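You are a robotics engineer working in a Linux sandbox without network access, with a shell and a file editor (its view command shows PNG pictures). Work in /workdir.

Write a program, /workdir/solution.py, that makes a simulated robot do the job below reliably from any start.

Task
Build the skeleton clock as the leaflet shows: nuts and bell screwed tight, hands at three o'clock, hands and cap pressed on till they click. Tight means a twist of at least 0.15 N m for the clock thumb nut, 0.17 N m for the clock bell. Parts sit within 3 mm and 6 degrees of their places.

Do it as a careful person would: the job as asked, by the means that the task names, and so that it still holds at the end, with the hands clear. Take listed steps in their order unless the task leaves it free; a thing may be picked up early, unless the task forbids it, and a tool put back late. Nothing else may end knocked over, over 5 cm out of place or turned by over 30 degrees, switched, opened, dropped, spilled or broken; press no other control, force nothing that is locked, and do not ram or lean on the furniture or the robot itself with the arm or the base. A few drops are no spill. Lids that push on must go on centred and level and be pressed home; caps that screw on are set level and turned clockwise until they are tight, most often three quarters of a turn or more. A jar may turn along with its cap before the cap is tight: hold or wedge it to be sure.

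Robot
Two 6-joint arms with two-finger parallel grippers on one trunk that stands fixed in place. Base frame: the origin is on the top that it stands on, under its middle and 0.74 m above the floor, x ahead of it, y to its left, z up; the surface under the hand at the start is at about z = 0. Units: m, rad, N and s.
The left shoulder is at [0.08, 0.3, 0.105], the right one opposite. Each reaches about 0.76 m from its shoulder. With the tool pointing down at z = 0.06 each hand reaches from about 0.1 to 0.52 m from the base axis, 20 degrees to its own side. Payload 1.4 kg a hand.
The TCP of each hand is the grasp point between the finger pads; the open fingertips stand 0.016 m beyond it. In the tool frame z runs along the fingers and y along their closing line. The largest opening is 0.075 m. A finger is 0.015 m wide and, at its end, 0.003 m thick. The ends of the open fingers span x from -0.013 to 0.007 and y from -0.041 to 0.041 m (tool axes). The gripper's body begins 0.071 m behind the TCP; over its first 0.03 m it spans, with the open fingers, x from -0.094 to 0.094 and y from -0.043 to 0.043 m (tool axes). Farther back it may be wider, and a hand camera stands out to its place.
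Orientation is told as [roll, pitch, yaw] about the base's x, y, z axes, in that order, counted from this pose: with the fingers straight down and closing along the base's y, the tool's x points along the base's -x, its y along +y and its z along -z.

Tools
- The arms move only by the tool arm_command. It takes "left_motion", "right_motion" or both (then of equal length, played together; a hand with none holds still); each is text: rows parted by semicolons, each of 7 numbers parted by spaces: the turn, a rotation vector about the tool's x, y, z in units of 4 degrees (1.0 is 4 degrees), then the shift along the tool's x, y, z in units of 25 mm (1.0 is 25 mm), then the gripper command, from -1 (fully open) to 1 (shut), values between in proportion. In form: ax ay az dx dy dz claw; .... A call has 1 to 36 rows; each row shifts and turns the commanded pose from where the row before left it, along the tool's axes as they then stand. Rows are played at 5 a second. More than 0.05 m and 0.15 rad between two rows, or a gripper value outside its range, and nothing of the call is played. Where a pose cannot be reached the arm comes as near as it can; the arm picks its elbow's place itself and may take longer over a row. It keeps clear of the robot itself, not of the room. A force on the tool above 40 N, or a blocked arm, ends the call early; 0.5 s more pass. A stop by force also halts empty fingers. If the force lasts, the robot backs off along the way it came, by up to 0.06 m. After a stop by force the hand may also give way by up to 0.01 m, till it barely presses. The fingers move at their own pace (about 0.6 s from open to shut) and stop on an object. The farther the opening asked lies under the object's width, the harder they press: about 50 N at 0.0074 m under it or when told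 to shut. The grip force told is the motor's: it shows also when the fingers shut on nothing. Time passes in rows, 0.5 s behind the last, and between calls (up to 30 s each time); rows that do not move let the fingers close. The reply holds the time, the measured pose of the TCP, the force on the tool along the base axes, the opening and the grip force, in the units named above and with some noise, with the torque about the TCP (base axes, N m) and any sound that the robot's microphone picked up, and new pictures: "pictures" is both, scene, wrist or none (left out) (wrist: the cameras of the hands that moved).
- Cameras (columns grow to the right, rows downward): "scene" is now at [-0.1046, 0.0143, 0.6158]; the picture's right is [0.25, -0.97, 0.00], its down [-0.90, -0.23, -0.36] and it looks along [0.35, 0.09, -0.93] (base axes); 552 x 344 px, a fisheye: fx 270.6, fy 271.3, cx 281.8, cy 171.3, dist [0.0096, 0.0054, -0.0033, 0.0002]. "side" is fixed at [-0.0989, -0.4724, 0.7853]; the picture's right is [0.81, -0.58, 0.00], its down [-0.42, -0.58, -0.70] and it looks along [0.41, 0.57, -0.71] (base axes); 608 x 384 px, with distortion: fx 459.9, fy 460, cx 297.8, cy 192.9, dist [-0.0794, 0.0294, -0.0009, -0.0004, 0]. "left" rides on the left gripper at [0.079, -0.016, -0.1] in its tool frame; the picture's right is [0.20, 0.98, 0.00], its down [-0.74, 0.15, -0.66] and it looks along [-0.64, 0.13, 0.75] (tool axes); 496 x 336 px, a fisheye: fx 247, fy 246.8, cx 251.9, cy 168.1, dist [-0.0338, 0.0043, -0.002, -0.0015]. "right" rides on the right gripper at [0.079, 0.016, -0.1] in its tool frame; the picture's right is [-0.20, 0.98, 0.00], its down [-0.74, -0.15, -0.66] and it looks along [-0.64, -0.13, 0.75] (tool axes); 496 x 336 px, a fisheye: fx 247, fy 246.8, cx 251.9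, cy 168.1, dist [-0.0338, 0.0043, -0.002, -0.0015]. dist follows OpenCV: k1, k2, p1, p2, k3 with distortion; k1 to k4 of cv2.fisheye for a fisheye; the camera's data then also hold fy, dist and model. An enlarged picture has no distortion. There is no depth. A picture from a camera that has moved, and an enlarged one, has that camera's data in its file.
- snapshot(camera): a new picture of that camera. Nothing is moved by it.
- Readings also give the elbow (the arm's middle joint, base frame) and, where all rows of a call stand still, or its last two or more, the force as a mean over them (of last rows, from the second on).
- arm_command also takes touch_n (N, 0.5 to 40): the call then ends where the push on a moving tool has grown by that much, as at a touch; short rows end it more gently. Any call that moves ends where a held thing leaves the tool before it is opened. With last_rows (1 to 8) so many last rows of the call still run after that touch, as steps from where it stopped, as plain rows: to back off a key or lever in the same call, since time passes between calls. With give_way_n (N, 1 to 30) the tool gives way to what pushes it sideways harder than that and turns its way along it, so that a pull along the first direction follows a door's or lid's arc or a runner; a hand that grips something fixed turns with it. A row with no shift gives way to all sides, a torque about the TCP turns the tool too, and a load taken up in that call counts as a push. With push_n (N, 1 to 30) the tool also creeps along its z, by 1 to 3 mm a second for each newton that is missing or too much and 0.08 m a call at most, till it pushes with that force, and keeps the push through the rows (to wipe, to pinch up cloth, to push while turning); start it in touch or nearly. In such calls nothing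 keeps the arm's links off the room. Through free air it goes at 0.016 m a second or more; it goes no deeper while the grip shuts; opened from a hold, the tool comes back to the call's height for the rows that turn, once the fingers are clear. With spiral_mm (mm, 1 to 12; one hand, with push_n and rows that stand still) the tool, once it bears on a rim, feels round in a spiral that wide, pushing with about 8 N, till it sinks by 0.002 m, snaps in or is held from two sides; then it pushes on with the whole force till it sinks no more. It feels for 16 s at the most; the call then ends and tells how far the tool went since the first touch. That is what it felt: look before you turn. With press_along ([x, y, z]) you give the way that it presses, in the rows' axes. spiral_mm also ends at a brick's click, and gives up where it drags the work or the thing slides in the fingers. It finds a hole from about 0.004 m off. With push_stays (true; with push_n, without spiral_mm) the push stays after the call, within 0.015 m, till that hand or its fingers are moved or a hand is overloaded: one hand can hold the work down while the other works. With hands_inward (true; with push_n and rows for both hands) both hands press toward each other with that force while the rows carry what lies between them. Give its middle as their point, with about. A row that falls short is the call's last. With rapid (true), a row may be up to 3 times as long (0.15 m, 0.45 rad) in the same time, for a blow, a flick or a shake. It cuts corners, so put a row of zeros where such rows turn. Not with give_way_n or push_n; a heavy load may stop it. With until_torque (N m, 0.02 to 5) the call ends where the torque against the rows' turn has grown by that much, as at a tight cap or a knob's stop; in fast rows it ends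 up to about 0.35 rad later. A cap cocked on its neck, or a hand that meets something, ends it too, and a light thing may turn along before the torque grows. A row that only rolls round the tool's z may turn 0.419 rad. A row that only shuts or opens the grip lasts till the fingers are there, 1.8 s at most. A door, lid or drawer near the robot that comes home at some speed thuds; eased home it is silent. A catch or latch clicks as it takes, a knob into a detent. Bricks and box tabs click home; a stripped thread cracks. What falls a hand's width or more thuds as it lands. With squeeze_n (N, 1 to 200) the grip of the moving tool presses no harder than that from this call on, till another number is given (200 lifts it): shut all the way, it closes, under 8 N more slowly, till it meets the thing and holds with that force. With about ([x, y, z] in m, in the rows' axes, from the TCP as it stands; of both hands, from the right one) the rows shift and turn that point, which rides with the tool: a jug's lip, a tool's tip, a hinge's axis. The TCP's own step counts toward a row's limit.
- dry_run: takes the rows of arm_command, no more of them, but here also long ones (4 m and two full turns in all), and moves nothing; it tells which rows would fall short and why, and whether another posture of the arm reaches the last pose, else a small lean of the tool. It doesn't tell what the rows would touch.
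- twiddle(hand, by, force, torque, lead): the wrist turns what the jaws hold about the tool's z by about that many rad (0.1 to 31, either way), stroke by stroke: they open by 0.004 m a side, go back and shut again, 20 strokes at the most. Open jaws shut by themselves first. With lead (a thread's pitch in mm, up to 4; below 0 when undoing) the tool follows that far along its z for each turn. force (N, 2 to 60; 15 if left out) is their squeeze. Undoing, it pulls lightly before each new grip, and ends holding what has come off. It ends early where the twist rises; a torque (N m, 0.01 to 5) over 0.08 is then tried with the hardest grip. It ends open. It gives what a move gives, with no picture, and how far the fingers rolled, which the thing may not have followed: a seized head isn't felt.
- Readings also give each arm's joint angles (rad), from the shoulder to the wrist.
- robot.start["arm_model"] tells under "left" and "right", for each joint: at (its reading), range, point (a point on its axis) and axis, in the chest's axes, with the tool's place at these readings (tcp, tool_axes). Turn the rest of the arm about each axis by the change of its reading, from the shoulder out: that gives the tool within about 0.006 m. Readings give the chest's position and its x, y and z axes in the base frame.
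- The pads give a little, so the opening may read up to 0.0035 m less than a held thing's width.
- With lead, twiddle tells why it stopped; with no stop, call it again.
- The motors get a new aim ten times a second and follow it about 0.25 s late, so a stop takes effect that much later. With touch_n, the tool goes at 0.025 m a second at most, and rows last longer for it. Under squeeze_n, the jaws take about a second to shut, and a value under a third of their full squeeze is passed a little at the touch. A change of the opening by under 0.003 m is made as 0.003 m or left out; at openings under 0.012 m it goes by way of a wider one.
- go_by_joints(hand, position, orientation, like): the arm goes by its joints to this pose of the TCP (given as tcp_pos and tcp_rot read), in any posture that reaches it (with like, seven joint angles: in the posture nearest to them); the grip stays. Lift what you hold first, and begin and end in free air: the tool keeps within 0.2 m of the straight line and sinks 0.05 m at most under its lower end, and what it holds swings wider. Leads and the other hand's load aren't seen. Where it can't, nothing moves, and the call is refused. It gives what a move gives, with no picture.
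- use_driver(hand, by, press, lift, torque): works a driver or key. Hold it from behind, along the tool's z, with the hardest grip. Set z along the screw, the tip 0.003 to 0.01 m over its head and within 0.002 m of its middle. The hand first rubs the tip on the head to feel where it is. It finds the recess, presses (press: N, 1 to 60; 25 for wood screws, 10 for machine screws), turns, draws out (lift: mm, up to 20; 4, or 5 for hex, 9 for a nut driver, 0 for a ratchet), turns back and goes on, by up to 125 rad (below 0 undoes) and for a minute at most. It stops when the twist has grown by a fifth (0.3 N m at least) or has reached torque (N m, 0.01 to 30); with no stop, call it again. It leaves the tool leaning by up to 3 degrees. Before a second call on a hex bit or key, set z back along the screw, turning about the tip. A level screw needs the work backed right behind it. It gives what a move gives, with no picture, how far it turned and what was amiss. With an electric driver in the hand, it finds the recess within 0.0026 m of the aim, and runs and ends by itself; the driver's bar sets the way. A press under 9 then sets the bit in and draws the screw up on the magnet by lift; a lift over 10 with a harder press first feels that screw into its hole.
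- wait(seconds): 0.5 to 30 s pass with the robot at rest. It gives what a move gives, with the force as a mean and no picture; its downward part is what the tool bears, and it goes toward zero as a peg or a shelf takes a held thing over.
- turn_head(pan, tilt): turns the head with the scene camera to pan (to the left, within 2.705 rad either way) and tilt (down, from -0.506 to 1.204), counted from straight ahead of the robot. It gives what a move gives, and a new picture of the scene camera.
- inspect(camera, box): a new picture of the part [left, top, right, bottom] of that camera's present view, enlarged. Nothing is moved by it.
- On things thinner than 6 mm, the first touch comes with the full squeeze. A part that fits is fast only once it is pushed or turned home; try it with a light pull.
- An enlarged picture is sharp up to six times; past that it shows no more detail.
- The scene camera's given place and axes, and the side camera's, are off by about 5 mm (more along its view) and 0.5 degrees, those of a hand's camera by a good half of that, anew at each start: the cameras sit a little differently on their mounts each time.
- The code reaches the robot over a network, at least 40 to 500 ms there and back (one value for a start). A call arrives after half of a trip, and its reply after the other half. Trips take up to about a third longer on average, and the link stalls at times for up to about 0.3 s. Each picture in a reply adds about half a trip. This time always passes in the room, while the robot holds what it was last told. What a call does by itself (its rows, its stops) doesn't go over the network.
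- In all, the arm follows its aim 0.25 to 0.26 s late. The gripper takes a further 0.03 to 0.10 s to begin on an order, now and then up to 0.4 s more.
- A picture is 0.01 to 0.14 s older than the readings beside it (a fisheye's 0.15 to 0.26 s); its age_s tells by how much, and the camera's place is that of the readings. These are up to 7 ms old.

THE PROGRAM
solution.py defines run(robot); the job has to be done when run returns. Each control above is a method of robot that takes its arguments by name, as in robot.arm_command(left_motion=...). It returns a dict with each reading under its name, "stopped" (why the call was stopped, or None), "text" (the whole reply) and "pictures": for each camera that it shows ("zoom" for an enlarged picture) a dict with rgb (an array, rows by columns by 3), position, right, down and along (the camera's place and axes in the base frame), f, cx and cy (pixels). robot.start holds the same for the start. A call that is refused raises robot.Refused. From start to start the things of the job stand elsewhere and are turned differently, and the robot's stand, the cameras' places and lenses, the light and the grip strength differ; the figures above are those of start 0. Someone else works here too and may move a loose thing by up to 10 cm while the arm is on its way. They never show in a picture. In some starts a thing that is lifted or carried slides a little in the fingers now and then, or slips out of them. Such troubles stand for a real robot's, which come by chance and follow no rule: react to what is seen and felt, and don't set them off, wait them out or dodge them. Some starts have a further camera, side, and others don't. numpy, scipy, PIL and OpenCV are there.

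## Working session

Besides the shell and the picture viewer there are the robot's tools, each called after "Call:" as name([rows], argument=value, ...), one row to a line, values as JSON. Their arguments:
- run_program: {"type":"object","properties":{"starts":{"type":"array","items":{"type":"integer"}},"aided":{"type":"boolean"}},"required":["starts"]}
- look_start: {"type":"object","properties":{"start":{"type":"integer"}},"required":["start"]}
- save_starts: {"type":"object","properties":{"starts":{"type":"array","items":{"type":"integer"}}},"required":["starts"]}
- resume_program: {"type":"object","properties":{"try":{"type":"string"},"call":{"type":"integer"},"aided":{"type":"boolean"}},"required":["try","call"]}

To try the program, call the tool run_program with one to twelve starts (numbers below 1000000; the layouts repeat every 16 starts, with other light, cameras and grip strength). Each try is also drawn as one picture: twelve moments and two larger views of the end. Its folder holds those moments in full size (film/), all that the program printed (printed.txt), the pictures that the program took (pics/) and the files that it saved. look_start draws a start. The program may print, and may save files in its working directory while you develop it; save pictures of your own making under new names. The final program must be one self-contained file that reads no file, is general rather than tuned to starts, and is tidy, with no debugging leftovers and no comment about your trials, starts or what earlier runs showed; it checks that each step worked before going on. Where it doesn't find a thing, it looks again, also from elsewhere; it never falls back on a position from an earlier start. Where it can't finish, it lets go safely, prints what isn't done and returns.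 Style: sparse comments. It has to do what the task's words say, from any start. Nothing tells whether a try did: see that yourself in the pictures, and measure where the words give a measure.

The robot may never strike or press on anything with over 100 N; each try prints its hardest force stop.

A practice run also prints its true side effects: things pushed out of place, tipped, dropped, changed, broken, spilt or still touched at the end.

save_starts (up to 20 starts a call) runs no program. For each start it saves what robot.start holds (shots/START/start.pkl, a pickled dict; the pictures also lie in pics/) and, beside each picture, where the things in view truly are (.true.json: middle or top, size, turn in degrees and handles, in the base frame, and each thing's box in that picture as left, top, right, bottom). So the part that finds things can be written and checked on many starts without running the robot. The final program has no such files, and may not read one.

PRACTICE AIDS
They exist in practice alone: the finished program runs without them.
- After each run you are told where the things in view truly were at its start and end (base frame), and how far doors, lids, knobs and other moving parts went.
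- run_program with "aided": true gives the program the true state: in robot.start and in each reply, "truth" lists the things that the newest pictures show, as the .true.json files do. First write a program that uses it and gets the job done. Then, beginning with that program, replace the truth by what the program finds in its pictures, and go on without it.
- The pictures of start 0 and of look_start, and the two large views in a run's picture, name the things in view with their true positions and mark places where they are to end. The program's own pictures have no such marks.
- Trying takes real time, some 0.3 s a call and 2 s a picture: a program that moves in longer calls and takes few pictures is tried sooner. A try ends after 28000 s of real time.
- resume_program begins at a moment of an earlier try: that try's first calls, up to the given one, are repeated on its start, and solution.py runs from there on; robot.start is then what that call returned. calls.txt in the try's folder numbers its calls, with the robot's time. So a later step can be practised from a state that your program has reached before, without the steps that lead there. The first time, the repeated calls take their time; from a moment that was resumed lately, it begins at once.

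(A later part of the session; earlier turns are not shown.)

```bash
cd /workdir && cat src/a_geometry.py src/b_shapes.py src/c_parts.py
```

```text
"""Builds the skeleton clock. Lengths are in mm, angles in rad, poses are 4 x 4 matrices."""
from functools import partial
from itertools import islice, product

import cv2
import numpy as np
from scipy.ndimage import median_filter
from scipy.optimize import least_squares
from scipy.spatial import cKDTree
from scipy.spatial.distance import cdist

inv, norm, deg = np.linalg.inv, np.linalg.norm, np.radians
UP = np.array([0., 0., 1.])
DOWN = np.diag([-1., 1., -1., 1.])


class Trouble(Exception):
    """A try at a step did not work."""


class Lost(Exception):
    """A step cannot be done."""


# ---------------------------------------------------------------- geometry

def pose(place=(0, 0, 0), turn=(0, 0, 0)):
    M = np.eye(4)
    M[:3, :3] = cv2.Rodrigues(np.array(turn, float))[0]
    M[:3, 3] = place
    return M


def at(x, y, z=0., yaw=0.):
    return pose((x, y, z), (0, 0, yaw))


def raised(M, by):
    return at(0, 0, by) @ M


def axes_pose(place, x, y, z):
    u, _, v = np.linalg.svd(np.array([x, y, z], float).T)
    M = pose(place)
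    M[:3, :3] = u @ v
    return M


def turn_of(M):
    return cv2.Rodrigues(np.ascontiguousarray(M[:3, :3]))[0].ravel()


def twist(M):
    return np.r_[M[:3, 3], turn_of(M)]


def carry(M, points):
    return np.asarray(points) @ M[:3, :3].T + M[:3, 3]


def wrap(angle):
    return (angle + np.pi) % (2 * np.pi) - np.pi


def circle(count):
    return np.linspace(0, 2 * np.pi, count, endpoint=False)


def yaw_of(M):
    return np.arctan2(M[1, 0], M[0, 0])


def tilt_of(M):
    return np.arccos(np.clip(M[2, 2], -1, 1))


def apart(A, B):
    return norm(A[:2, 3] - B[:2, 3])


def level(M, z=None):
    return at(M[0, 3], M[1, 3], M[2, 3] if z is None else z, yaw_of(M))


def spun(M, axis, angle):
    """M, turned about the upright line through the point axis."""
    return at(*axis, angle) @ at(*-axis) @ M


def heading_of(tool):
    return np.arctan2(-tool[0, 1], tool[1, 1])


def lean_of(tool):
    return np.arctan2(-tool[2, 0], -tool[2, 2])


def tool_at(tip, yaw, lean=0.):
    """The TCP's pose with the fingertips at tip; a lean points them away from the camera's side."""
    return at(*tip, yaw) @ pose(turn=(0, -lean, 0)) @ DOWN @ at(0, 0, -TIP)


# ---------------------------------------------------------------- shapes

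class Shape:
    """A thing's edges (point, tangent, is it a printed line), its turned walls and its solid bulk."""

    def __init__(self, step=1.):
        self.step = step
        self.edges = np.zeros((0, 7))
        self.walls = np.zeros((0, 6))
        self.rods = np.zeros((0, 5))
        self.blocks = np.zeros((0, 6))
        self.domes = []

    def spread(self, length, least):
        n = max(least, int(length / self.step))
        return (np.arange(n) + .5) / n

    def ring(self, r, z, x=0., y=0., printed=False):
        a = 2 * np.pi * self.spread(2 * np.pi * min(r, 3.5 * r ** .5), 20)
        c, s, one = np.cos(a), np.sin(a), np.ones_like(a)
        self.edges = np.vstack([self.edges, np.c_[x + r * c, y + r * s, z * one, -s, c, 0 * one, printed * one]])
        return self

    def chamfer(self, r):
        """The lead-in that every bore has on its underside."""
        return self.ring(r - .25, 0).ring(r + .8, 0)

    def path(self, corners, z=None):
        corners = np.array([c if z is None else (*c, z) for c in corners], float)
        for a, b in zip(corners, corners[1:]):
            t = self.spread(norm(b - a), 2)[:, None]
            rows = np.c_[a + t * (b - a), np.tile((b - a) / norm(b - a), (len(t), 1)), 0 * t]
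            self.edges = np.vstack([self.edges, rows])
        return self

    def rectangle(self, x0, x1, y0, y1, z):
        return self.path([(x0, y0), (x1, y0), (x1, y1), (x0, y1), (x0, y0)], z)

    def wall(self, profile, x=0., y=0.):
        for (r0, z0), (r1, z1) in zip(profile, profile[1:]):
            t = self.spread(np.hypot(r1 - r0, z1 - z0), 2)
            one = np.ones_like(t)
            rows = np.c_[x * one, y * one, r0 + t * (r1 - r0), z0 + t * (z1 - z0), (z1 - z0) * one, (r0 - r1) * one]
            self.walls = np.vstack([self.walls, rows])
        return self

    def rod(self, r, z0, z1, x=0., y=0.):
        self.rods = np.vstack([self.rods, [x, y, r, z0, z1]])
        return self

    def tube(self, r, z0, z1, x=0., y=0.):
        return self.rod(r, z0, z1, x, y).wall([(r, z0 + .7), (r, z1 - .7)], x, y)

    def dome(self, r, z):
        self.domes.append((r, z * UP))
        return self

    def block(self, x0, x1, y0, y1, z0, z1):
        self.blocks = np.vstack([self.blocks, [x0, y0, z0, x1, y1, z1]])
        return self

    def add(self, other, M, edges=False):
        """Takes in the bulk, and if asked the edges, of an upright shape at M."""
        for x, y, r, z0, z1 in other.rods:
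            x, y, z = carry(M, (x, y, z0))
            self.rod(r, z, z + z1 - z0, x, y)
        self.blocks = np.vstack([self.blocks, other.blocks + np.tile(M[:3, 3], 2)])
        if edges:
            e = other.edges
            self.edges = np.vstack([self.edges, np.c_[carry(M, e[:, :3]), e[:, 3:6] @ M[:3, :3].T, e[:, 6]]])
        return self

    def core(self):
        """What of it is round about z."""
        core, e = Shape(self.step), self.edges
        core.edges = e[abs((e[:, :2] * e[:, 3:5]).sum(1)) + e[:, 6] < 1e-6]
        core.walls, core.domes, core.rods = self.walls, self.domes, self.rods[~self.rods[:, :2].any(1)]
        return core

    def skin(self):
        """Points spread over the bulk's top and rim."""
        points = []
        for x, y, r, z0, z1 in self.rods:
            for ring in np.arange(r, 0, -5):
                a = np.linspace(0, 2 * np.pi, int(1.5 * ring) + 5)[1:]
                for z in np.linspace(z0, z1, int((z1 - z0) / 10) + 2) if ring == r else (z1,):
                    points.append(np.c_[x + ring * np.cos(a), y + ring * np.sin(a), z + 0 * a])
        for x0, y0, _, x1, y1, z in self.blocks:
            x, y = np.meshgrid(np.linspace(x0, x1, int((x1 - x0) / 7) + 2), np.linspace(y0, y1, int((y1 - y0) / 7) + 2))
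            points.append(np.c_[x.ravel(), y.ravel(), np.full(x.size, z)])
        return np.vstack(points)

    def hides(self, points, eye):
        """Which points have some of this shape between them and the eye."""
        ray = (eye - points)[:, None] + 1e-9
        points = points[:, None]
        x, y, r, z0, z1 = self.rods.T
        a, b = (z0 + .15 - points[..., 2]) / ray[..., 2], (z1 - .15 - points[..., 2]) / ray[..., 2]
        t0, t1 = np.maximum(np.minimum(a, b), 0), np.minimum(np.maximum(a, b), 1)
        qx, qy = points[..., 0] - x, points[..., 1] - y
        t = np.clip(-(qx * ray[..., 0] + qy * ray[..., 1]) / (ray[..., :2] ** 2).sum(2), t0, np.maximum(t0, t1))
        hidden = ((t1 > t0) & (np.hypot(qx + t * ray[..., 0], qy + t * ray[..., 1]) < r - .1)).any(1)
        a, b = (self.blocks[:, :3] + .1 - points) / ray, (self.blocks[:, 3:] - .1 - points) / ray
        t0, t1 = np.maximum(np.minimum(a, b).max(2), 0), np.minimum(np.maximum(a, b).min(2), 1)
        return hidden | (t1 > t0).any(1)

    def outline(self, eye):
        """The edges and wall contours that are seen from eye."""
        x, y, r, z, out, up = self.walls.T
        cosine = (r - up * (eye[2] - z) / out) / (np.hypot(eye[0] - x, eye[1] - y) + 1e-9)
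        rows = [self.edges]
        for side in (1, -1):
            a = np.arctan2(eye[1] - y, eye[0] - x) + side * np.arccos(np.clip(cosine, -1, 1))
            points = np.c_[x + r * np.cos(a), y + r * np.sin(a), z]
            along = np.cross(np.c_[out * np.cos(a), out * np.sin(a), up], eye - points)
            rows.append(np.c_[points, along / norm(along, axis=1)[:, None], 0 * z][abs(cosine) < 1])
        for r, middle in self.domes:
            ray = (eye - middle) / norm(eye - middle)
            half = Shape(self.step).ring(r, 0).edges
            half = half[half[:, 0] < 0]
            M = at(*middle, np.arctan2(ray[1], ray[0])) @ pose(turn=(0, np.arccos(ray[2]), 0))
            rows.append(np.c_[carry(M, half[:, :3]), half[:, 3:6] @ M[:3, :3].T, half[:, 6]])
        rows = np.vstack(rows)
        return rows[~self.hides(rows[:, :3], eye)]


TIP = 16.
STUDS = [(85, -55), (85, 55), (-65, -55), (-65, 55)]
PINS = {'barrel': (-42.6, 0, 18), 'brass wheel': (0, 0, 88), 'copper wheel': (27.4, -27.3, 36),
        'escape wheel': (48.6, 0, 41), 'anchor': (79, 0, 41)}
DECK = 25.


def base_shape():
    s = Shape(2.).rectangle(-78, 98, -66, 66, 0).block(-78, 98, -66, 66, -4, 0).block(-88, 165, -81, 81, -DECK, -4)
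    for (x, y, top), mark in zip(PINS.values(), (33.8, 29.85, 25.8, 19.3, 0)):
        s.ring(8, 0, x, y).tube(2.5, 0, top - 3, x, y).rod(1.6, 0, top, x, y)
        if mark:
            s.ring(mark, 0, x, y, printed=True)
    for x, y in STUDS:
        s.tube(2.8, 0, 45, x, y).rod(2.8, 45, 57, x, y)
    return s.tube(5.9, 2, 33, 130).rod(5.9, -4, 44, 130)


def plate_shape():
    s = Shape(2.).rectangle(-78, 98, -66, 66, 3).rectangle(-64, -12, -44, 44, 3).rectangle(12, 72, -44, 44, 3)
    for x, y, r in [(x, y, 3.75) for x, y in STUDS] + [(0, 0, 3.15), (0, 30, 2.8), (0, -30, 2.8)]:
        s.ring(r, 3, x, y)
    for bar in ((-78, 98, 44, 66), (-78, 98, -66, -44), (-78, -64, -44, 44), (-12, 12, -44, 44), (72, 98, -44, 44)):
        s.block(*bar, 0, 3)
    return s


def barrel_shape():
    s = Shape().ring(2.9, 16).ring(8, 16).ring(25, 15.35).ring(26, 14.2).chamfer(2.9)
    return s.tube(26, 2.6, 14.2).rod(25, 14, 15.35).rod(33, 0, 2.6)


def wheel_shape(height, face, rim, teeth, bush=0):
    s = Shape(.8).ring(2.95, height).ring(7.82, height).ring(rim, face).ring(7.82, face)
    s.ring(rim, face - 2.6).chamfer(2.95).tube(7.82, face, height).rod(teeth, face - 2.6, face - .1).rod(7, 0, face - 1)
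    return s.ring(bush, height) if bush else s


def anchor_shape():
    s = Shape(.8).ring(2.95, 42).ring(7, 42).chamfer(2.95).ring(7, 0).tube(7, 0, 42)
    for k in (1, -1):
        s.path([(x, k * y) for x, y in ((3, 6.6), (-6.1, 25), (-13.9, 25), (-18.8, 19.6), (-8.3, 21), (-3.2, 6.3))], 30.4)
        for x, y in ((-1.5, 9), (-3.2, 13.5), (-5, 18), (-7, 22.5), (-11, 23), (-15, 21.5)):
            s.rod(2.5, 27.5, 30.3, x, k * y)
    return s


def pillar_shape():
    s = Shape(.8).ring(3.45, 44).ring(9, 44).ring(9, 40).chamfer(3.45).ring(9, 0).ring(9, 4)
    return s.tube(7, 6, 38).tube(9, 0, 4).tube(9, 40, 44).rod(7, 0, 44)


def nut_shape():
    s = Shape(.7).ring(3.4, 14).ring(11.04, 14).chamfer(3.4).ring(7.5, 0).ring(11.1, 4)
    return s.tube(7.5, 0, 4).tube(12, 4.3, 13).rod(11, 4, 14)


def hand_shape(length, width):
    s = Shape(.7).ring(2.83, 10).ring(8, 10).ring(3.2, 0).ring(8, 0).tube(8, 0, 10)
    s.path([(7.8, 1.9), (.715 * length, width), (length, 0), (.715 * length, -width), (7.8, -1.9)], 1)
    for x in np.arange(9, length, 3):
        s.rod(1.2, 0, .9, x)
    return s


def bell_shape():
    s = Shape(.8).ring(26.2, 0).wall([(26.2, 0), (25.7, 7), (21.3, 13.6)]).ring(21.1, 14.1).rod(25.4, 0, 7).rod(20.9, 0, 14)
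    s.ring(8.05, 19.1).tube(8.05, 19.1, 29).ring(8.5, 32.2).rod(8.2, 29, 32.3).rod(5, 32, 35)
    return s.wall([(8.5, 32.2), (1, 40.2)]).ring(1, 40.2).rod(.9, 32, 40)


def dial_shape():
    s = Shape().ring(3.15, 17).ring(10.45, 17).ring(10.45, 8.1).tube(10.45, 8.1, 17).ring(48, 8.1)
    s.rod(48, 6, 8.1).rod(2.5, 0, 6, 0, 30).rod(2.5, 0, 6, 0, -30)
    for way, side in product(circle(12), (.55, -.55)):
        s.path(carry(at(0, 0, 8.1, way), [(40.2, side, 0), (43.8, side, 0)]))
    return s.ring(44.44, 8.1, printed=True)


def cap_shape():
    return Shape(.5).ring(3.2, 0).ring(7, 0).tube(7, 0, 10).dome(7, 9.8).rod(3, 0, 16.1)


def leaflet_shape():
    return Shape(6.).path([(0, -214, 1), (0, 214, 1), (149, 214, 266), (149, -214, 266), (0, -214, 1)])


def fingers_shape(gap):
    s = Shape(.6)
    for k in (1, -1):
        for line in ([(6.2, 3.26, 13.3), (6.2, 7.16, -8.9)], [(6.2, 7.66, -11.9), (6.2, 11.06, -20.4)],
                     [(6.1, .2, 14.65), (6.1, .9, 14.65)], [(6.2, 1.2, 15.3), (6.2, 2.2, 15.3)],
                     [(5.1, 0, 14.65), (-1.3, 0, 14.65)]):
            s.path([(x, k * (gap / 2 + y), z) for x, y, z in line])
    return s


class Waist:
    """A place to grip a part: across width, at height over its foot, the fingers no lower than floor."""

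    def __init__(self, width, height, floor=None):
        self.width, self.height, self.floor = width, height, floor

    def grasp(self, yaw, lean):
        """The TCP's pose in the part's axes."""
        if self.floor is None:
            return tool_at((0, 0, self.height), yaw, lean) @ at(0, 0, 7)
        height = max(self.height, self.floor + 4 * np.cos(lean) + 6.5 * abs(np.sin(lean)))
        return tool_at((0, 0, height), yaw, lean) @ at(0, 0, 4)


class Part:
    """A kind of part; the first of its waists is the usual one. Its colour shows on ring (radius, height).
    It is looked for turns ways round; teeth are given by radius, height and number."""

    def __init__(self, name, shape, waists, colour, ring, count=1, turns=1, teeth=None):
        self.name, self.shape, self.waists = name, shape, [Waist(*waist) for waist in waists]
        self.colour, self.patch, self.count, self.turns = colour, Shape(3.).ring(*ring).edges[:, :3], count, turns
        self.skin, self.core, self.teeth = shape.skin(), shape.core(), teeth
        self.points, self.keyed = np.vstack([self.skin, shape.edges[:, :3]]), len(self.core.edges) < len(shape.edges)
        self.height, self.radius = self.skin[:, 2].max(), norm(self.skin[:, :2], axis=1).max()
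        self.reach, self.waist = max(self.radius, self.height / 2), self.waists[0]
        x, y, r, z0, z1 = shape.rods.T
        self.balance = np.average(np.c_[x, y, (z0 + z1) / 2], 0, r * r * (z1 - z0)) if len(r) else np.zeros(3)
        if teeth:
            self.core.ring(teeth[0] - .8, teeth[1])
        self.rough = shape if turns > 1 else self.core

    def doubt(self, shift, lift, tilt):
        return shift, shift, lift, tilt, tilt, .15 if self.keyed else 1e-4

    def standing(self, M, floor=0.):
        return raised(M, floor - carry(M, self.skin)[:, 2].min())

    def highest(self, M):
        """How far M lifts the part; of the front plate, the corner that is lifted most."""
        return carry(M, [(x, y, 0) for x, y in STUDS])[:, 2].max() if self is PLATE else M[2, 3]

    def flipped(self, M):
        return M @ pose(UP * self.height, (np.pi, 0, 0))

    def stances(self, tipped=False):
        """Its poses on the bench: the usual ones, or those tipped, lying or upside down."""
        stances = []
        for tilt in np.linspace(0, np.pi, 13)[1:] if tipped else (0, .14) if self is DIAL else (0,):
            ways = circle(int(18 * np.sin(tilt) + 4) if .01 < tilt < 3.1 else 1)
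            for way, yaw in product(ways, circle(1 if tipped else self.turns)):
                stances.append(self.standing(at(0, 0, 0, way) @ pose(turn=(tilt, 0, 0)) @ at(0, 0, -self.height / 2, yaw), 3))
        return stances

    def topples(self, yaw):
        """For each of TILTS about the level line across yaw: the tilt at which it comes to rest from there."""
        x, _, z = carry(at(0, 0, 0, -yaw), self.skin - self.balance).T
        heights = (np.outer(np.sin(TILTS), x) - np.outer(np.cos(TILTS), z)).max(1)
        index = np.arange(len(TILTS))
        onward = (index + np.argmin([np.roll(heights, 1), heights, np.roll(heights, -1)], 0) - 1) % len(TILTS)
        for _ in TILTS:
            index = onward[index]
        return TILTS[index]


TILTS = wrap(circle(64))
BARREL = Part('barrel', barrel_shape(), [(52, 9, 5), (66, 1.3)], 'brass', (16, 15.2), teeth=(33.9, 2.6, 60))
BRASS = Part('brass wheel', wheel_shape(34, 20.5, 25, 30, 6.57), [(15.6, 27, 23.5), (60, 19.2), (15.5, 8)],
             'brass', (26.5, 20.5), teeth=(30, 20.5, 54))
COPPER = Part('copper wheel', wheel_shape(38, 25.5, 21, 26, 6.57), [(15.6, 32, 28), (52, 24.2), (15.5, 10)],
              'copper', (22.5, 25.5), teeth=(26.2, 25.5, 48))
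ESCAPE = Part('escape wheel', wheel_shape(42, 30.5, 14.5, 19.5), [(15.6, 36.5, 33), (39, 29.2), (15.5, 12)],
              'steel', (15.6, 30.5), teeth=(19.4, 30.5, 24))
ANCHOR = Part('anchor', anchor_shape(), [(14, 37, 33), (14, 12)], 'blue', (4.5, 39.5), turns=12)
PILLAR = Part('pillar', pillar_shape(), [(18, 38, 34), (18, 4)], 'brass', (3, 24), count=4)
PLATE = Part('front plate', plate_shape(), [(24, 0, -4)], 'brass', (8, 3), turns=24)
NUT = Part('thumb nut', nut_shape(), [(24, 8, 4)], 'brass', (7, 10), count=4)
BELL = Part('bell', bell_shape(), [(16.5, 26, 22), (52, 4)], 'steel', (15, 14))
DIAL = Part('dial', dial_shape(), [(21, 13, 10)], 'steel', (20, 8))
HOUR = Part('hour hand', hand_shape(30, 5.25), [(16, 5, 2.5)], 'black', (5, 7), turns=16)
MINUTE = Part('minute hand', hand_shape(44, 3.2), [(16, 5, 2.5)], 'black', (5, 7), turns=24)
CAP = Part('cap', cap_shape(), [(14, 6, 2)], 'brass', (4, 8))
LOOSE = [BARREL, BRASS, COPPER, ESCAPE, ANCHOR, PILLAR, NUT, BELL, DIAL, HOUR, MINUTE, CAP]


class Gripper:
    """The gripper's bulk in tool axes, at one opening."""
    LEVELS = [-62, -49, -37, -25, -7, 7, 16]
    BACK = [-94, -92, -58, -42, -24, -13, -6]
    THICK = [36, 34, 22, 14, 7.5, 4.5, 3]

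    def __init__(self, gap):
        self.half = gap / 2
        wide = max(50, self.half + 36)
        self.boxes = np.array([(-96, -wide, -90, 9, wide, -62), (-96, -36, -270, -10, 36, -90),
                               (-10, -24, -135, 66, 24, -102), (66, -33, -135, 100, 33, -91)])

    def finger_distance(self, points):
        x, y, z = np.moveaxis(points, -1, 0)
        y = abs(y) - self.half
        dx = np.maximum(.75 * (np.interp(z, self.LEVELS, self.BACK) - x), x - 7)
        dy = np.maximum(-y, .9 * (y - np.interp(z, self.LEVELS, self.THICK)))
        return np.maximum(np.maximum(dx, dy), np.maximum(z - TIP, -62 - z))

    def distance(self, points):
        outside = np.maximum(self.boxes[:, :3] - points[:, None], points[:, None] - self.boxes[:, 3:]).max(2)
        return np.minimum(self.finger_distance(points), outside.min(1))

    def lowest(self, tool):
        """The height of the body's lowest corner."""
        return tool[2, 3] + np.minimum(self.boxes[:, :3] * tool[2, :3], self.boxes[:, 3:] * tool[2, :3]).sum(1).min()

    def lowest_finger(self, tool):
        x, y, z = tool[2, :3]
        corners = np.minimum(np.multiply(self.BACK, x), 7 * x) - np.add(self.THICK, self.half) * abs(y) + np.multiply(self.LEVELS, z)
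        return tool[2, 3] + corners.min()

    def hides(self, points, eye):
        shares = np.linspace(.01, .85, 50)[:, None] ** 1.3
        return (self.finger_distance(points[:, None] + shares * (eye - points)[:, None]) < .6).any(1)
```

```bash
cd /workdir && cat src/d_vision.py src/d_vision2.py
```

```text
# ---------------------------------------------------------------- vision

def coloured(name, colours):
    """Whether colours, given relative to the bench's grey, can be those of that stuff."""
    r, g, b = np.moveaxis(colours, -1, 0)
    light = r + g + b + .02
    warmth, yellow = (r - b) / light, (g - b) / (abs(r - b) + .01)
    return (light > 5.5) | {'brass': (warmth > .17) & (yellow > .35), 'copper': (warmth > .12) & (yellow < .44),
                            'blue': (warmth < -.06) & (light < 1.3) | (warmth < -.2), 'black': (abs(warmth) < .25) & (light < 1.4),
                            'steel': (abs(warmth) < .2) & (light > .7)}[name]


class Picture:
    """An enlarged (pinhole) picture, the camera's pose and the things that may block its view."""

    def __init__(self, shot, camera, screens=()):
        self.image = cv2.GaussianBlur(shot['rgb'].astype(np.float32), (0, 0), .8)
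        self.f, self.middle = shot['f'], np.array([shot['cx'], shot['cy']])
        self.size = np.array(self.image.shape[1::-1])
        self.camera, self.screens = camera, list(screens)
        self.maps, self.grey = {}, np.median(self.image[::8, ::8], (0, 1))

    def pixels(self, points):
        return self.middle + self.f * points[..., :2] / np.maximum(points[..., 2:], 1)

    def edges_of(self, shape, M, screens=(), clip=True):
        """Points on the shape's visible edges, their pixels, the edges' normals there and their kinds."""
        eye = self.camera[:3, 3]
        rows = shape.outline(carry(inv(M), eye))
        view = inv(self.camera) @ M
        pixels = self.pixels(carry(view, rows[:, :3]))
        if clip:
            keep = self.visible(carry(M, rows[:, :3]), screens)
            rows, pixels = rows[keep], pixels[keep]
        along = self.pixels(carry(view, rows[:, :3] + .01 * rows[:, 3:6])) - pixels
        normals = along[:, ::-1] * (-1, 1) / (norm(along, axis=1)[:, None] + 1e-12)
        return rows[:, :3], pixels, normals, rows[:, 6] > 0

    def inside(self, points, margin=0):
        seen = carry(inv(self.camera), points)
        pixels = self.pixels(seen)
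        return (seen[:, 2] > 30) & (pixels > margin).all(1) & (pixels < self.size - 1 - margin).all(1)

    def visible(self, points, screens=()):
        keep = self.inside(points, 4)
        for screen, place in self.screens + list(screens):
            back = inv(place)
            keep[keep] = ~screen.hides(carry(back, points[keep]), carry(back, self.camera[:3, 3]))
        return keep

    def colours(self, points):
        pixels = self.pixels(carry(inv(self.camera), points)).astype(np.float32)
        return cv2.remap(self.image, pixels[None], None, cv2.INTER_LINEAR, borderMode=cv2.BORDER_REPLICATE)[0]

    def shows(self, colour, points, radius):
        """Which points have some of that colour within radius of them."""
        mask = coloured(colour, self.image[::4, ::4] / self.grey)
        away = cv2.distanceTransform(np.uint8(~mask), cv2.DIST_L2, 3)
        seen = carry(inv(self.camera), points)
        x, y = (self.pixels(seen).clip(0, self.size - 1) // 4).astype(int).T
        return self.inside(points) & (away[y, x] < radius * self.f / seen[:, 2] / 4)

    def edge_maps(self, shrink):
        """For eight directions, how much a shrunk copy looks like an edge of that direction near each pixel."""
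        if shrink not in self.maps:
            small = cv2.resize(self.image, None, fx=1 / shrink, fy=1 / shrink, interpolation=cv2.INTER_AREA)
            gx, gy = (cv2.Sobel(small, -1, *k) for k in ((1, 0), (0, 1)))
            a, b = (gx * gx - gy * gy).sum(2), 2 * (gx * gy).sum(2)
            size = np.hypot(a, b) + 1e-6
            strength = np.clip(np.sqrt(size) / (.55 * cv2.blur(small.mean(2), (5, 5)) + 22) - .15, 0, 1)
            maps = [strength * np.maximum(a * np.cos(k) + b * np.sin(k), 0) ** 2 / size ** 2 for k in np.arange(8) * np.pi / 4]
            maps = np.array([cv2.GaussianBlur(m.astype(np.float32), (0, 0), .7) for m in maps])
            maps -= .7 * cv2.GaussianBlur(maps.mean(0), (0, 0), 2)
            self.maps[shrink] = np.pad(maps, ((0, 0), (1, 1), (1, 1)))
        return self.maps[shrink]

    def scan(self, shape, stance, spots, step):
        """How well the shape's edges match when it is shifted from stance to each spot; step is their spacing."""
        scores = np.zeros(len(spots))
        view = inv(self.camera)
        distance = norm(spots.mean(0) - self.camera[:3, 3])
        cells = np.floor((spots[:, :2] - spots[:, :2].min(0)) / (.25 * distance)) @ (1, 1000)
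        for cell in np.unique(cells):
            group = spots[cells == cell]
            M = at(*group.mean(0)) @ stance
            points, _, normals, _ = self.edges_of(shape, M, clip=False)
            if len(points) < 12:
                continue
            every = len(points) // 70 + 1
            bins = np.round(np.arctan2(normals[::every, 1], normals[::every, 0]) * 8 / np.pi).astype(int) % 8
            scale = self.f / carry(view, M[:3, 3])[2]
            shrink = 2 ** max(0., np.round(2 * np.log2(.55 * step * scale)) / 2)
            maps = self.edge_maps(shrink)
            seen = carry(view @ stance, points[::every]).astype(np.float32) + (group @ view[:3, :3].T).astype(np.float32)[:, None]
            x, y = ((seen[..., k] / seen[..., 2] * float(self.f / shrink) + float((self.middle[k] + .5) / shrink + 1))
                    .clip(0, maps.shape[2 - k] - 1).astype(np.int32) for k in (0, 1))
            scores[cells == cell] = maps[bins, y, x].mean(1) * min(1, 2.2 - 2.2 * abs(np.exp(.25j * np.pi * bins).mean()))
        return scores

    def snap(self, pixels, normals, printed, reach):
        """How far along each normal the nearest clear edge lies, and how clear it is."""
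        steps = np.arange(-np.ceil(reach) - 3, np.ceil(reach) + 3.1, .5)
        spots = pixels[:, None] + normals[:, None] * steps[:, None]
        aside = normals[:, None, ::-1] * (-1.5, 1.5)
        strip = sum(cv2.remap(self.image, (spots + k * aside).astype(np.float32), None, cv2.INTER_LINEAR,
                              borderMode=cv2.BORDER_REPLICATE) for k in (-1, 0, 1)) / 3
        step = norm(strip[:, 7:-5] - strip[:, 5:-7], axis=2)
        line = (strip[:, 2:-10] + strip[:, 10:-2] - 2 * strip[:, 6:-6]).mean(2)
        strength = np.where(printed[:, None], line, step)
        clear = (strength / (.018 * strip[:, 6:-6].mean(2) + 1.6))[:, 1:-1]
        steps = steps[7:-7]
        peak = (strength[:, 1:-1] >= strength[:, :-2]) & (strength[:, 1:-1] > strength[:, 2:])
        merit = np.where(peak, np.sqrt(abs(clear)) * np.exp(-(steps / reach) ** 2), 0) * (clear > .5)
        n, i = np.arange(len(pixels)), merit.argmax(1)
        a, b, c = strength[n, i], strength[n, i + 1], strength[n, i + 2]
        offset = steps[i] + .25 * np.clip((a - c) / np.minimum(a - 2 * b + c, -1e-6), -1, 1)
        return offset, np.clip(clear[n, i] - .5, 0, 1) * (merit[n, i] > 0)


class Fit:
    """A shape's pose as fitted to the edges in pictures. doubt is that of the guess: mm and rad, in its axes.
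    score is the share of its edges that match, weakest that share among the edges of the worst direction."""

    def __init__(self, shape, guess, pictures, doubt, reach=2., screens=(), start=None):
        M = guess if start is None else start
        prior = np.diag(np.array(doubt, float) ** -2)
        self.score = self.weakest = self.count = 0
        for share in (1, 1, .7, .5, .35, .2, .1, 0):
            found = [self.match(picture, shape, M, reach * share, screens) for picture in pictures]
            found = [f for f in found if f]
            if not found:
                break
            for _ in range(3):
                slopes, misses, clear, slack = map(np.concatenate, zip(*[self.misses(M, *f) for f in found]))
                weights = clear / (1 + (misses / slack) ** 2) ** 2 / slack ** 2 * min(1, 150 / len(clear))
                change = np.linalg.solve(slopes.T * weights @ slopes + prior,
                                         slopes.T @ (weights * misses) - prior @ twist(inv(guess) @ M))
                M = M @ pose(change[:3], change[3:])
            marks, (nx, ny) = clear * np.exp(-(misses / slack) ** 2), np.vstack([f[2] for f in found]).T
            ways = np.round(np.arctan2(ny, nx) * 4 / np.pi).astype(int) % 4
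            self.score, self.count = marks.mean(), len(marks)
            self.weakest = ((np.bincount(ways, marks, 4) + 1) / (np.bincount(ways, minlength=4) + 3)).min()
        self.pose = M

    @staticmethod
    def match(picture, shape, M, reach, screens):
        points, pixels, normals, printed = picture.edges_of(shape, M, screens)
        if len(points) < 12:
            return None
        scale = picture.f / np.median(carry(inv(picture.camera) @ M, points)[:, 2])
        slack = np.hypot(.9, scale * np.hypot(.1, .6 * reach))
        offsets, clear = picture.snap(pixels, normals, printed, max(2 * slack / 1.2, 2))
        return picture, points, normals, (pixels * normals).sum(1) + offsets, clear, np.full(len(clear), slack)

    @staticmethod
    def misses(M, picture, points, normals, targets, clear, slack):
        view = inv(picture.camera) @ M
        seen = carry(view, points)
        pull = np.c_[normals, -(normals * seen[:, :2]).sum(1) / seen[:, 2]] * picture.f / seen[:, 2:] @ view[:3, :3]
        return np.c_[pull, np.cross(points, pull)], targets - (picture.pixels(seen) * normals).sum(1), clear, slack


def best_of(fits):
    return max(fits, key=lambda fit: fit.score)


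def grid(middle, span, step):
    x, y = np.meshgrid(*[np.arange(-k, k + step / 2, step) for k in np.broadcast_to(span, 2)])
    return np.c_[x.ravel() + middle[0], y.ravel() + middle[1], np.zeros(x.size)]


def best_places(picture, shape, stances, spots, step, count, spacing=8.):
    """The best matching poses of the shape, some way apart, among all stances at all spots."""
    scores = np.array([picture.scan(shape, stance, spots, step) for stance in stances])
    turns, places = np.array(stances)[:, :3, :3], []
    for _ in range(count):
        k, i = np.unravel_index(scores.argmax(), scores.shape)
        if scores[k, i] > 0:
            places.append((scores[k, i], at(*spots[i]) @ stances[k]))
        scores[np.ix_(norm(turns - turns[k], axis=(1, 2)) < .35, norm(spots - spots[i], axis=1) < spacing)] = 0
    return places


def fit_widely(picture, shape, place, span, turn=.06):
    """The best fit of a big, nearly level thing within span of place."""
    stances = [at(0, 0, place[2, 3] + up, yaw_of(place) + by) for by in np.arange(-turn, turn + .01, .06) for up in (-10, 0, 10)]
    starts = [place] + [M for _, M in best_places(picture, shape, stances, grid(place[:2, 3], span, 3), 3, 3)]
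    loose = 15, 15, 15, .08, .08, .08
    return Fit(shape, best_of(Fit(shape, M, [picture], loose, 5) for M in starts).pose, [picture], loose, 1)


def twelve_ahead(picture, M):
    """The dial's pose, turned so that x points at the red numeral, or where that does not show, at the nearest hour."""
    hub = [(Shape().rod(12, 8.2, 18), M)]

    def tints(patch, ways):
        points = np.vstack([carry(M @ at(0, 0, 8.1, way), patch) for way in ways])
        return picture.colours(points).reshape(len(ways), -1, 3), picture.visible(points, hub).reshape(len(ways), -1)

    ways = circle(360)
    colours, seen = tints([(r, 0, 0) for r in (40.3, 41, 41.7)], ways)
    light = colours.mean((1, 2))
    dark = np.clip(1 - light / (median_filter(light, 15, mode='wrap') + 1), 0, 1) * seen.all(1)
    hours = np.angle(dark ** 2 @ np.exp(12j * ways)) / 12 + circle(12)
    colours, seen = tints(grid((32, 0), (4.5, 5.5), .5), hours)
    r, g, b = np.moveaxis(colours / (np.percentile(colours, 75, axis=1, keepdims=True) + 1), -1, 0)
    red = ((r - g - abs(g - b) > .08) & seen).mean(1)
    return M @ at(0, 0, 0, hours[red.argmax() if red.max() > 2 * np.sort(red)[-2] + .03 else 0])


def rating(picture, part, fit):
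    """How surely a fit shows the part: by its edges, its colour and its teeth."""
    colour = np.median(picture.colours(carry(fit.pose, part.patch)), 0) / picture.grey
    score = fit.score + .5 * min(fit.weakest - fit.score + .15, 0) - .25 * (not coloured(part.colour, colour))
    if part is CAP and tilt_of(fit.pose) > 2.1:
        return 0.
    if part.teeth:
        radius, height, count = part.teeth
        a = circle(4 * count)
        ring = picture.colours(carry(fit.pose, np.c_[radius * np.cos(a), radius * np.sin(a), height - 1 + 0 * a]))
        half, whole = (norm(ring - np.roll(ring, k, 0), axis=1).mean() for k in (2, 4))
        score += .3 * np.clip(1 - whole / (half + .01), -.5, .5)
    return score


class Thing:
    """A part where it was seen, how well it matched there and from where it was seen."""

    def __init__(self, part, place, score=1., length=1e3, eye=None):
        self.part, self.place, self.score, self.weight = part, place, score, (score - .4) * length
        self.eye, self.sure = self.middle + 200 * UP if eye is None else eye, eye is None

    @property
    def middle(self):
        return carry(self.place, UP * self.part.height / 2)

    @property
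    def heights(self):
        return carry(self.place, self.part.skin)[:, 2]

    def resembles(self, other):
        return self.part is other.part and norm(self.middle - other.middle) < 20

    def is_within(self, other):
        x, y, z = carry(inv(other.place), self.middle)
        return np.hypot(x, y) < 9 and -1 < z < other.part.height + 1

    def explains(self, other):
        """Whether the other is just a piece of this one."""
        if norm(self.middle - other.middle) > 160 or self.part is PLATE and other.part.colour != 'brass':
            return False
        points = carry(self.place, self.part.points) - other.eye
        rays = [point - other.eye for point in (other.middle, carry(other.place, UP * other.part.height))]
        return any(norm(np.cross(points, ray), axis=1).min() < 5 * norm(ray) for ray in rays)


def disc(middle, radius, step):
    spots = grid(middle, radius, step)
    return spots[norm(spots[:, :2] - middle[:2], axis=1) <= radius]


def sightings(picture, part, spots, step, tipped):
    """What looks like the part, upright or tipped, on these spots of one floor."""
    spots = spots[picture.shows(part.colour, spots + UP * part.height / 2, part.height / 2 + 6)]
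    if not len(spots):
        return []
    found, doubt = [], part.doubt(4, 6, .15 if tipped or part is DIAL else .04)
    shape = part.core if tipped else part.rough
    for match, M in best_places(picture, shape, part.stances(tipped), spots, step, 24 if tipped else 4, 14):
        if match < .12:
            break
        if part is DIAL:
            M = twelve_ahead(picture, Fit(shape, M, [picture], doubt, 2.5).pose)
        elif part.keyed and tipped:
            M = Fit(shape, M, [picture], doubt, 2.5).pose
            turned = [M @ at(0, 0, 0, yaw) for yaw in circle(2 * part.turns)]
            M = max(turned, key=lambda M: picture.scan(part.shape, M, np.zeros((1, 3)), step)[0])
        fit = Fit(part.shape, M, [picture], doubt, 1 if part is DIAL else 2 + .5 * tipped)
        low = carry(fit.pose, part.skin)[:, 2].min() - spots[0, 2]
        score = rating(picture, part, fit) - .02 * max(-5 - low, low - 15, 0) - .1 * (tipped and part in (NUT, CAP))
        if score > .45 and fit.count > .6 * len(part.shape.outline(carry(inv(fit.pose), picture.camera[:3, 3]))):
            found.append(Thing(part, fit.pose, score, fit.count * part.shape.step, picture.camera[:3, 3]))
    return sorted(found, key=lambda thing: -thing.weight)


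def agreed(part, guesses, pictures):
    """The thing that all the pictures bear out best, of those guessed and the same turned over."""
    things = []
    for guess, flip in product(guesses, (False, True)):
        place, ray = part.flipped(guess.place) if flip else guess.place, guess.middle - guess.eye
        shifts = np.outer(np.arange(-12, 13, 2), ray / norm(ray))
        place = at(*shifts[sum(picture.scan(part.rough, place, shifts, 1.5) for picture in pictures).argmax()]) @ place
        place = Fit(part.shape, place, pictures, part.doubt(4, 4, .12), 2.5).pose
        fits = [Fit(part.shape, place, [picture], part.doubt(1, 1, .025), 1) for picture in pictures]
        scores = np.array([rating(picture, part, fit) for picture, fit in zip(pictures, fits)])
        things.append(((scores - .35) @ [fit.count for fit in fits], Thing(part, place, np.sort(scores)[-2:].mean())))
    return max(things, key=lambda pair: pair[0])[1]


def sift(things):
    """The sightings that nothing better explains, best first."""
    kept = []
    for thing in sorted(things, key=lambda thing: -thing.weight):
        if not any(other.explains(thing) for other in kept):
            kept.append(thing)
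    return kept
```

```bash
cd /workdir && cat src/e_arm.py
```

```text
# ---------------------------------------------------------------- arms

STRETCHED = .68  # With a straighter elbow the force readings mean nothing.


def shot_pose(shot):
    return axes_pose(1000 * np.array(shot['position']), shot['right'], shot['down'], shot['along'])


def enlarge(robot, camera, lens, spot, radius):
    """An enlarged shot of a ball around spot, which is given in the fisheye camera's axes."""
    off = np.hypot(spot[0], spot[1]) + 1e-9
    angle = np.arctan2(off, spot[2])
    angle *= 1 + sum(k * angle ** (2 * i + 2) for i, k in enumerate(lens['dist']))
    middle = np.array([lens['cx'], lens['cy']]) + lens['f'] * angle * spot[:2] / off
    size = np.array(lens['rgb'].shape[1::-1])
    half = int(np.clip(lens['f'] * np.arctan2(radius, norm(spot)), size[0] / 12, size[1] / 2))
    x, y = (int(k) for k in np.clip(middle, half, size - half))
    return robot.inspect(camera=camera, box=[x - half, y - half, x + half, y + half])['pictures']['zoom']


class Arm:
    """One arm with its hand camera. Poses are true ones: the readings, corrected by what the camera has shown."""
    JOINTS = [0, 1, 3, 4, 5, 6]
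    HAND = np.array([(-81, -66, -108, 15, 61, -35), (-78, -37, -250, -7, 30, -90), (63, -34, -131, 98, -6, -107)])
    DOUBT = np.r_[.025, .02, .03, .05, .05, .03, .005, .015, .02, .01, 3, 3, 5, .006, .006, .006, 14, 14, 5]

    def __init__(self, robot, side):
        self.robot, self.side = robot, side
        start = robot.start
        model, chest = start['arm_model'][side], 1000 * np.array(start['chest position'])
        self.zero, self.limits, points, axes = (np.array(model[k])[self.JOINTS] for k in ('at', 'range', 'point', 'axis'))
        self.limits[2, 0] = STRETCHED
        self.points, self.axes = 1000 * points + chest, axes / norm(axes, axis=1)[:, None]
        self.rest = axes_pose(1000 * np.array(model['tcp']) + chest, *model['tool_axes'])
        self.errors = np.zeros(len(self.DOUBT))
        self.claw, self.grey, self.clicked, self.fingertips = -1., None, False, (-1., None)
        self.take(start)
        self.aim = self.reading
        self.lens = start['pictures'][side]
        self.mount = inv(self.reading) @ shot_pose(self.lens)

    def take(self, reply):
        def get(name):
            return np.array(reply[f'{self.side}_{name}'])

        roll, pitch, yaw = get('tcp_rot')
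        self.reply, self.q, self.gap = reply, get('joint angles')[self.JOINTS], 1000 * float(get('finger_gap'))
        self.force = np.array(reply.get(f'{self.side}_mean force', get('contact_force')))
        self.torque = get('wrist_torque')
        self.clicked |= any(sound in str(reply.get('heard')) for sound in ('snap', 'click'))
        self.note(at(*1000 * get('tcp_pos'), yaw) @ pose(turn=(0, pitch, 0)) @ pose(turn=(roll, 0, 0)) @ DOWN)
        return reply

    def note(self, reading):
        self.reading = reading
        self.q = self.solve(reading, self.q, true=False, margin=-1.)[0]

    def chain(self, q):
        M, points, axes = np.eye(4), np.zeros((6, 3)), np.zeros((6, 3))
        for i, angle in enumerate(q - self.zero):
            points[i], axes[i] = M[:3, :3] @ self.points[i] + M[:3, 3], M[:3, :3] @ self.axes[i]
            joint = pose(turn=self.axes[i] * angle)
            joint[:3, 3] = self.points[i] - joint[:3, :3] @ self.points[i]
            M = M @ joint
        return M @ self.rest, points, axes

    def true_chain(self, q):
        """The chain with the joints' offsets, their sag under the hand's weight and the shift of the arm's foot."""
        M, points, axes = self.chain(q)
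        lever = (M[:3, 3] + 3 * points[5]) / 4 - points[1:5]
        load = (axes[1:5, 1] * lever[:, 0] - axes[1:5, 0] * lever[:, 1]) / 300
        M, points, axes = self.chain(q + self.errors[:6] + np.r_[0, self.errors[6:10] * load, 0])
        return at(*self.errors[16:]) @ M, points + self.errors[16:], axes

    def solve(self, goal, q=None, true=True, margin=.04, stiff=200.):
        """The joint readings that come nearest to goal and the miss; stiff weighs a radian in mm."""
        low, high = self.limits[:, 0] + margin, self.limits[:, 1] - margin
        if q is None:
            bearing = self.bearing(goal[:3, 3])
            q = np.array([-bearing, .4, 1.3, 1.2, np.pi / 2, wrap(heading_of(goal) - bearing)])
        q = np.clip(q, low, high)
        for _ in range(30):
            M, points, axes = self.true_chain(q) if true else self.chain(q)
            miss = np.r_[goal[:3, 3] - M[:3, 3], stiff * turn_of(goal @ inv(M))]
            slopes = np.vstack([np.cross(axes, M[:3, 3] - points).T, stiff * axes.T])
            pull = slopes.T @ miss
            slopes[:, (q <= low) & (pull < 0) | (q >= high) & (pull > 0)] = 0
            change = np.linalg.solve(slopes.T @ slopes + 4 * np.eye(6), slopes.T @ miss)
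            q = np.clip(q + change / max(1, abs(change).max() / .4), low, high)
            if abs(change).max() < 5e-5:
                break
        return q, norm(miss)

    @property
    def foot(self):
        return self.points[0, :2] + self.errors[16:18]

    def bearing(self, point):
        return np.arctan2(*(point[:2] - self.foot)[::-1])

    def radius(self, point):
        return norm(point[:2] - self.foot)

    @property
    def tool(self):
        return self.true_chain(self.q)[0]

    @property
    def eye(self):
        """The camera's pose in tool axes."""
        return self.mount @ pose(self.errors[10:13], self.errors[13:16])

    def look(self, point, radius, screens=()):
        spot = carry(inv(self.tool @ self.eye), point)
        shot = enlarge(self.robot, self.side, self.lens, spot, radius)
        self.note(shot_pose(shot) @ inv(self.mount))
        tool = self.tool
        picture = Picture(shot, tool @ self.eye, [(Gripper(self.gap), tool), *screens])
        if self.grey is not None:
            picture.grey = self.grey
        return picture

    def row(self, step=np.eye(4)):
        return ' '.join(f'{k:.4f}' for k in np.r_[turn_of(step) / deg(4), step[:3, 3] / 25, self.claw])

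    def send(self, rows, **options):
        """Plays the rows; gives the reason if they were stopped."""
        for i in range(0, len(rows), 36):
            motion = {f'{self.side}_motion': '; '.join(rows[i:i + 36])}
            try:
                reply = self.take(self.robot.arm_command(**motion, **options))
            except self.robot.Refused as refusal:
                raise Trouble(f'a move was refused: {refusal}')
            stopped = reply['stopped'] or 'out of reach' in reply['text'] and 'a pose is out of reach'
            if stopped:
                if 'left the tool' in stopped:
                    self.take(self.robot.wait(seconds=1.5))
                self.aim = self.reading
                return stopped
        return None

    def rows(self, poses, pace, swing=.13):
        steps = [inv(A) @ B for A, B in zip(poses, poses[1:])]
        costs = np.cumsum([0] + [max(norm(s[:3, 3]) / pace, norm(turn_of(s)) / swing, 1e-6) for s in steps])
        rows, last = [], poses[0]
        for cost in np.linspace(0, costs[-1], int(np.ceil(costs[-1])) + 1)[1:]:
            i = min(np.searchsorted(costs, cost), len(steps)) - 1
            share = (cost - costs[i]) / (costs[i + 1] - costs[i])
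            now = poses[i] @ pose(share * steps[i][:3, 3], share * turn_of(steps[i]))
            rows.append(self.row(inv(last) @ now))
            last = now
        return rows

    def follow(self, *legs, pace=40., fine=True, **options):
        """Goes through each leg's joint readings; a fine move keeps the motors' aim as far ahead as it now is."""
        first = last = self.reading if fine else self.aim
        rows = []
        for leg in filter(len, legs):
            poses = [last] + [self.chain(q)[0] for q in leg]
            rows += self.rows(poses, pace) + [self.row()]
            last = poses[-1]
        self.aim = self.aim @ inv(first) @ last
        return self.send(rows + [self.row()] * (1 if pace < 20 else 4), **options)

    def move(self, *goals, **options):
        """Straight on through the goals."""
        path = [self.q]
        for goal in goals:
            q, miss = self.solve(goal, path[-1], margin=.005)
            if miss > 2:
                raise Trouble('a pose is out of reach')
            path.append(q)
        return self.follow(path[1:], **options)

    def approach(self, goal):
        """Comes down to goal with every joint moving one set way, so that their friction always leaves the same error."""
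        q, miss = self.solve(goal, self.q, margin=.005)
        if miss > 2:
            raise Trouble('a pose is out of reach')
        self.follow([np.clip(q + (.02, -.022, -.028, .025, .028, .035), *self.limits.T)], [q], pace=5)

    def settle(self, goal, within=.7, tries=3):
        for _ in range(tries):
            miss = twist(inv(self.tool) @ goal)
            if norm(miss[:3]) < within and norm(miss[3:]) < within / 100:
                break
            self.move(goal, pace=15)

    def feel(self, goal, force=8., within=1.2):
        """Goes slowly to goal, unless something is in the way; gives the way that is left."""
        way = goal[:3, 3] - self.tool[:3, 3]
        left, stalls = norm(way), 0
        way = way / left
        while left > within and stalls < 2:
            stopped = self.move(goal, pace=5, touch_n=force)
            before, left = left, (goal[:3, 3] - self.tool[:3, 3]) @ way
            stalls += (1 + bool(stopped)) * (left > before - .8)
        return left

    def relax(self):
        """Takes the strain out of the arm."""
        step, self.aim = inv(self.aim) @ self.reading, self.reading
        if norm(step[:3, 3]) > 1.5:
            self.send([self.row(step)])

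    def column(self, start, q, height):
        """Joint readings on the way straight up from start, leaning only where the arm has to."""
        path = [q]
        rise = height - carry(start, (0, 0, TIP))[2]
        for by in np.linspace(0, rise, int(max(rise, 0) / 15) + 2)[1:] if rise > 1 else ():
            path.append(self.solve(raised(start, by), path[-1], stiff=15.)[0])
        return path

    def route(self, goal, rise, drop, tuck=None):
        """Up till the fingertips are at rise, across (if asked, drawn in to the radius tuck) and down from drop."""
        up, down = self.column(self.tool, self.q, rise), self.column(goal, self.solve(goal)[0], drop)[::-1]
        stops = [up[-1], down[0]]
        if tuck:
            inward = -np.sign(self.foot[1])
            ways = [inward * min(inward * self.bearing(self.chain(q)[0][:3, 3]), 1.2) for q in stops]
            stops[1:1] = [self.solve(self.posture(way, tuck, max(rise, drop)), stiff=15.)[0] for way in ways]
        across = [q for a, b in zip(stops, stops[1:]) for q in np.linspace(a, b, int(abs(a - b).max() / .05) + 2)[1:]]
        return up[1:], across, down[1:]

    def elbow_room(self, q, cloud=np.zeros((0, 3))):
        """How far the hand keeps from the robot's body, and the wrist from the head's mast and the cloud."""
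        tool, points, axes = self.chain(q)
        foot = points[0] * (1, 1, 0)
        rods = ((60 * UP, (-130, 0, 480), 24), (20 * UP, 21 * UP, 49), (foot, foot + 60 * UP, 49),
                (points[1] - 25 * axes[1], points[1] + 25 * axes[1], 37), (points[1], points[2], 39))
        lines = np.vstack([np.linspace(a, b, 12) for a, b, _ in rods])
        near = (carry(inv(tool), lines) * (1, np.sign(foot[1]), 1))[:, None]
        hand = norm(np.maximum(np.maximum(self.HAND[:, :3] - near, near - self.HAND[:, 3:]), 0), axis=2).min(1)
        wrist = np.array([points[3], points[4], points[4] + 60 * axes[4]])
        return min((hand - np.repeat([rod[2] for rod in rods], 12)).min(), cdist(wrist, lines[:12]).min() - 62,
                   cdist(wrist + self.errors[16:], cloud[cloud[:, 2] > 60]).min(initial=99) - 42)

    def allows(self, path):
        """Whether the robot would follow these joint readings; near its own body it is asked."""
        if min(map(self.elbow_room, path)) > 25:
            return True
        poses = [self.aim] + [self.chain(q)[0] for q in path[::-(len(path) // 30 + 1)][::-1]]
        rows = '; '.join(self.row(inv(A) @ B) for A, B in zip(poses, poses[1:]))
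        return 'every row is in reach' in self.robot.dry_run(**{f'{self.side}_motion': rows})['text']

    def posture(self, bearing, radius, height):
        return tool_at(carry(at(*self.foot, height, bearing), (radius, 0, 0)), bearing)

    def ease(self, cloud, *goals):
        """How comfortably the arm goes through the goals; below zero, it can't."""
        q, ease = None, 1.
        for goal in goals:
            if goal[2, 2] > -.4 or self.radius(goal[:3, 3]) > 740:
                return -1.
            q, miss = self.solve(goal, q, margin=.07)
            if miss > .3:
                return -1.
            slack = np.minimum(q - self.limits[:, 0], self.limits[:, 1] - q).min()
            ease = min(ease, slack / .3, self.elbow_room(q, cloud) / 25, 2 - 1.8 * abs(q[4] - np.pi / 2))
        return ease

    def open(self, gap):
        self.claw = float(np.clip(1 - gap / 37.5, -1, 1))
        return self.send([self.row()] * 2)

    def shut(self, squeeze=200):
        self.claw = 1.
        return self.send([self.row()] * 3, squeeze_n=squeeze)

    def see_fingers(self):
        """Finds the middle between the open fingertips in the camera's axes."""
        self.take(self.robot.wait(seconds=1))
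        self.mount = inv(self.reading) @ shot_pose(self.robot.snapshot(camera=self.side)['pictures'][self.side])
        picture, shape = self.look(carry(self.tool, (6, 0, 5)), 56), fingers_shape(self.gap)
        picture.camera, picture.screens = self.mount, []
        starts = best_places(picture, shape, [at(0, 0, z) for z in range(-10, 11, 2)], grid((0, 0), 10, .75), .75, 6, 2)
        fit = best_of(Fit(shape, M, [picture], (4, 4, 4, .005, .005, .005), 1) for _, M in starts)
        if fit.score > self.fingertips[0]:
            self.fingertips = fit.score, carry(inv(self.mount) @ fit.pose, (0, 0, TIP))

    def adjust(self, sights, place):
        """Fits the arm's errors to sights of a thing at place, each of joint readings and the thing's pose in the camera."""
        def misses(x):
            self.errors = x * self.DOUBT
            rows = [x, (carry(self.eye, self.fingertips[1]) - TIP * UP) / .25]
            for q, seen in sights:
                rows.append(twist(inv(self.true_chain(q)[0]) @ place @ inv(self.eye @ seen)) / (.6, .6, .6, .003, .003, .003))
            return np.concatenate(rows)

        x = least_squares(misses, self.errors / self.DOUBT, loss='soft_l1', f_scale=3, max_nfev=25).x
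        return np.sqrt(np.mean(misses(x)[len(x):] ** 2))
```

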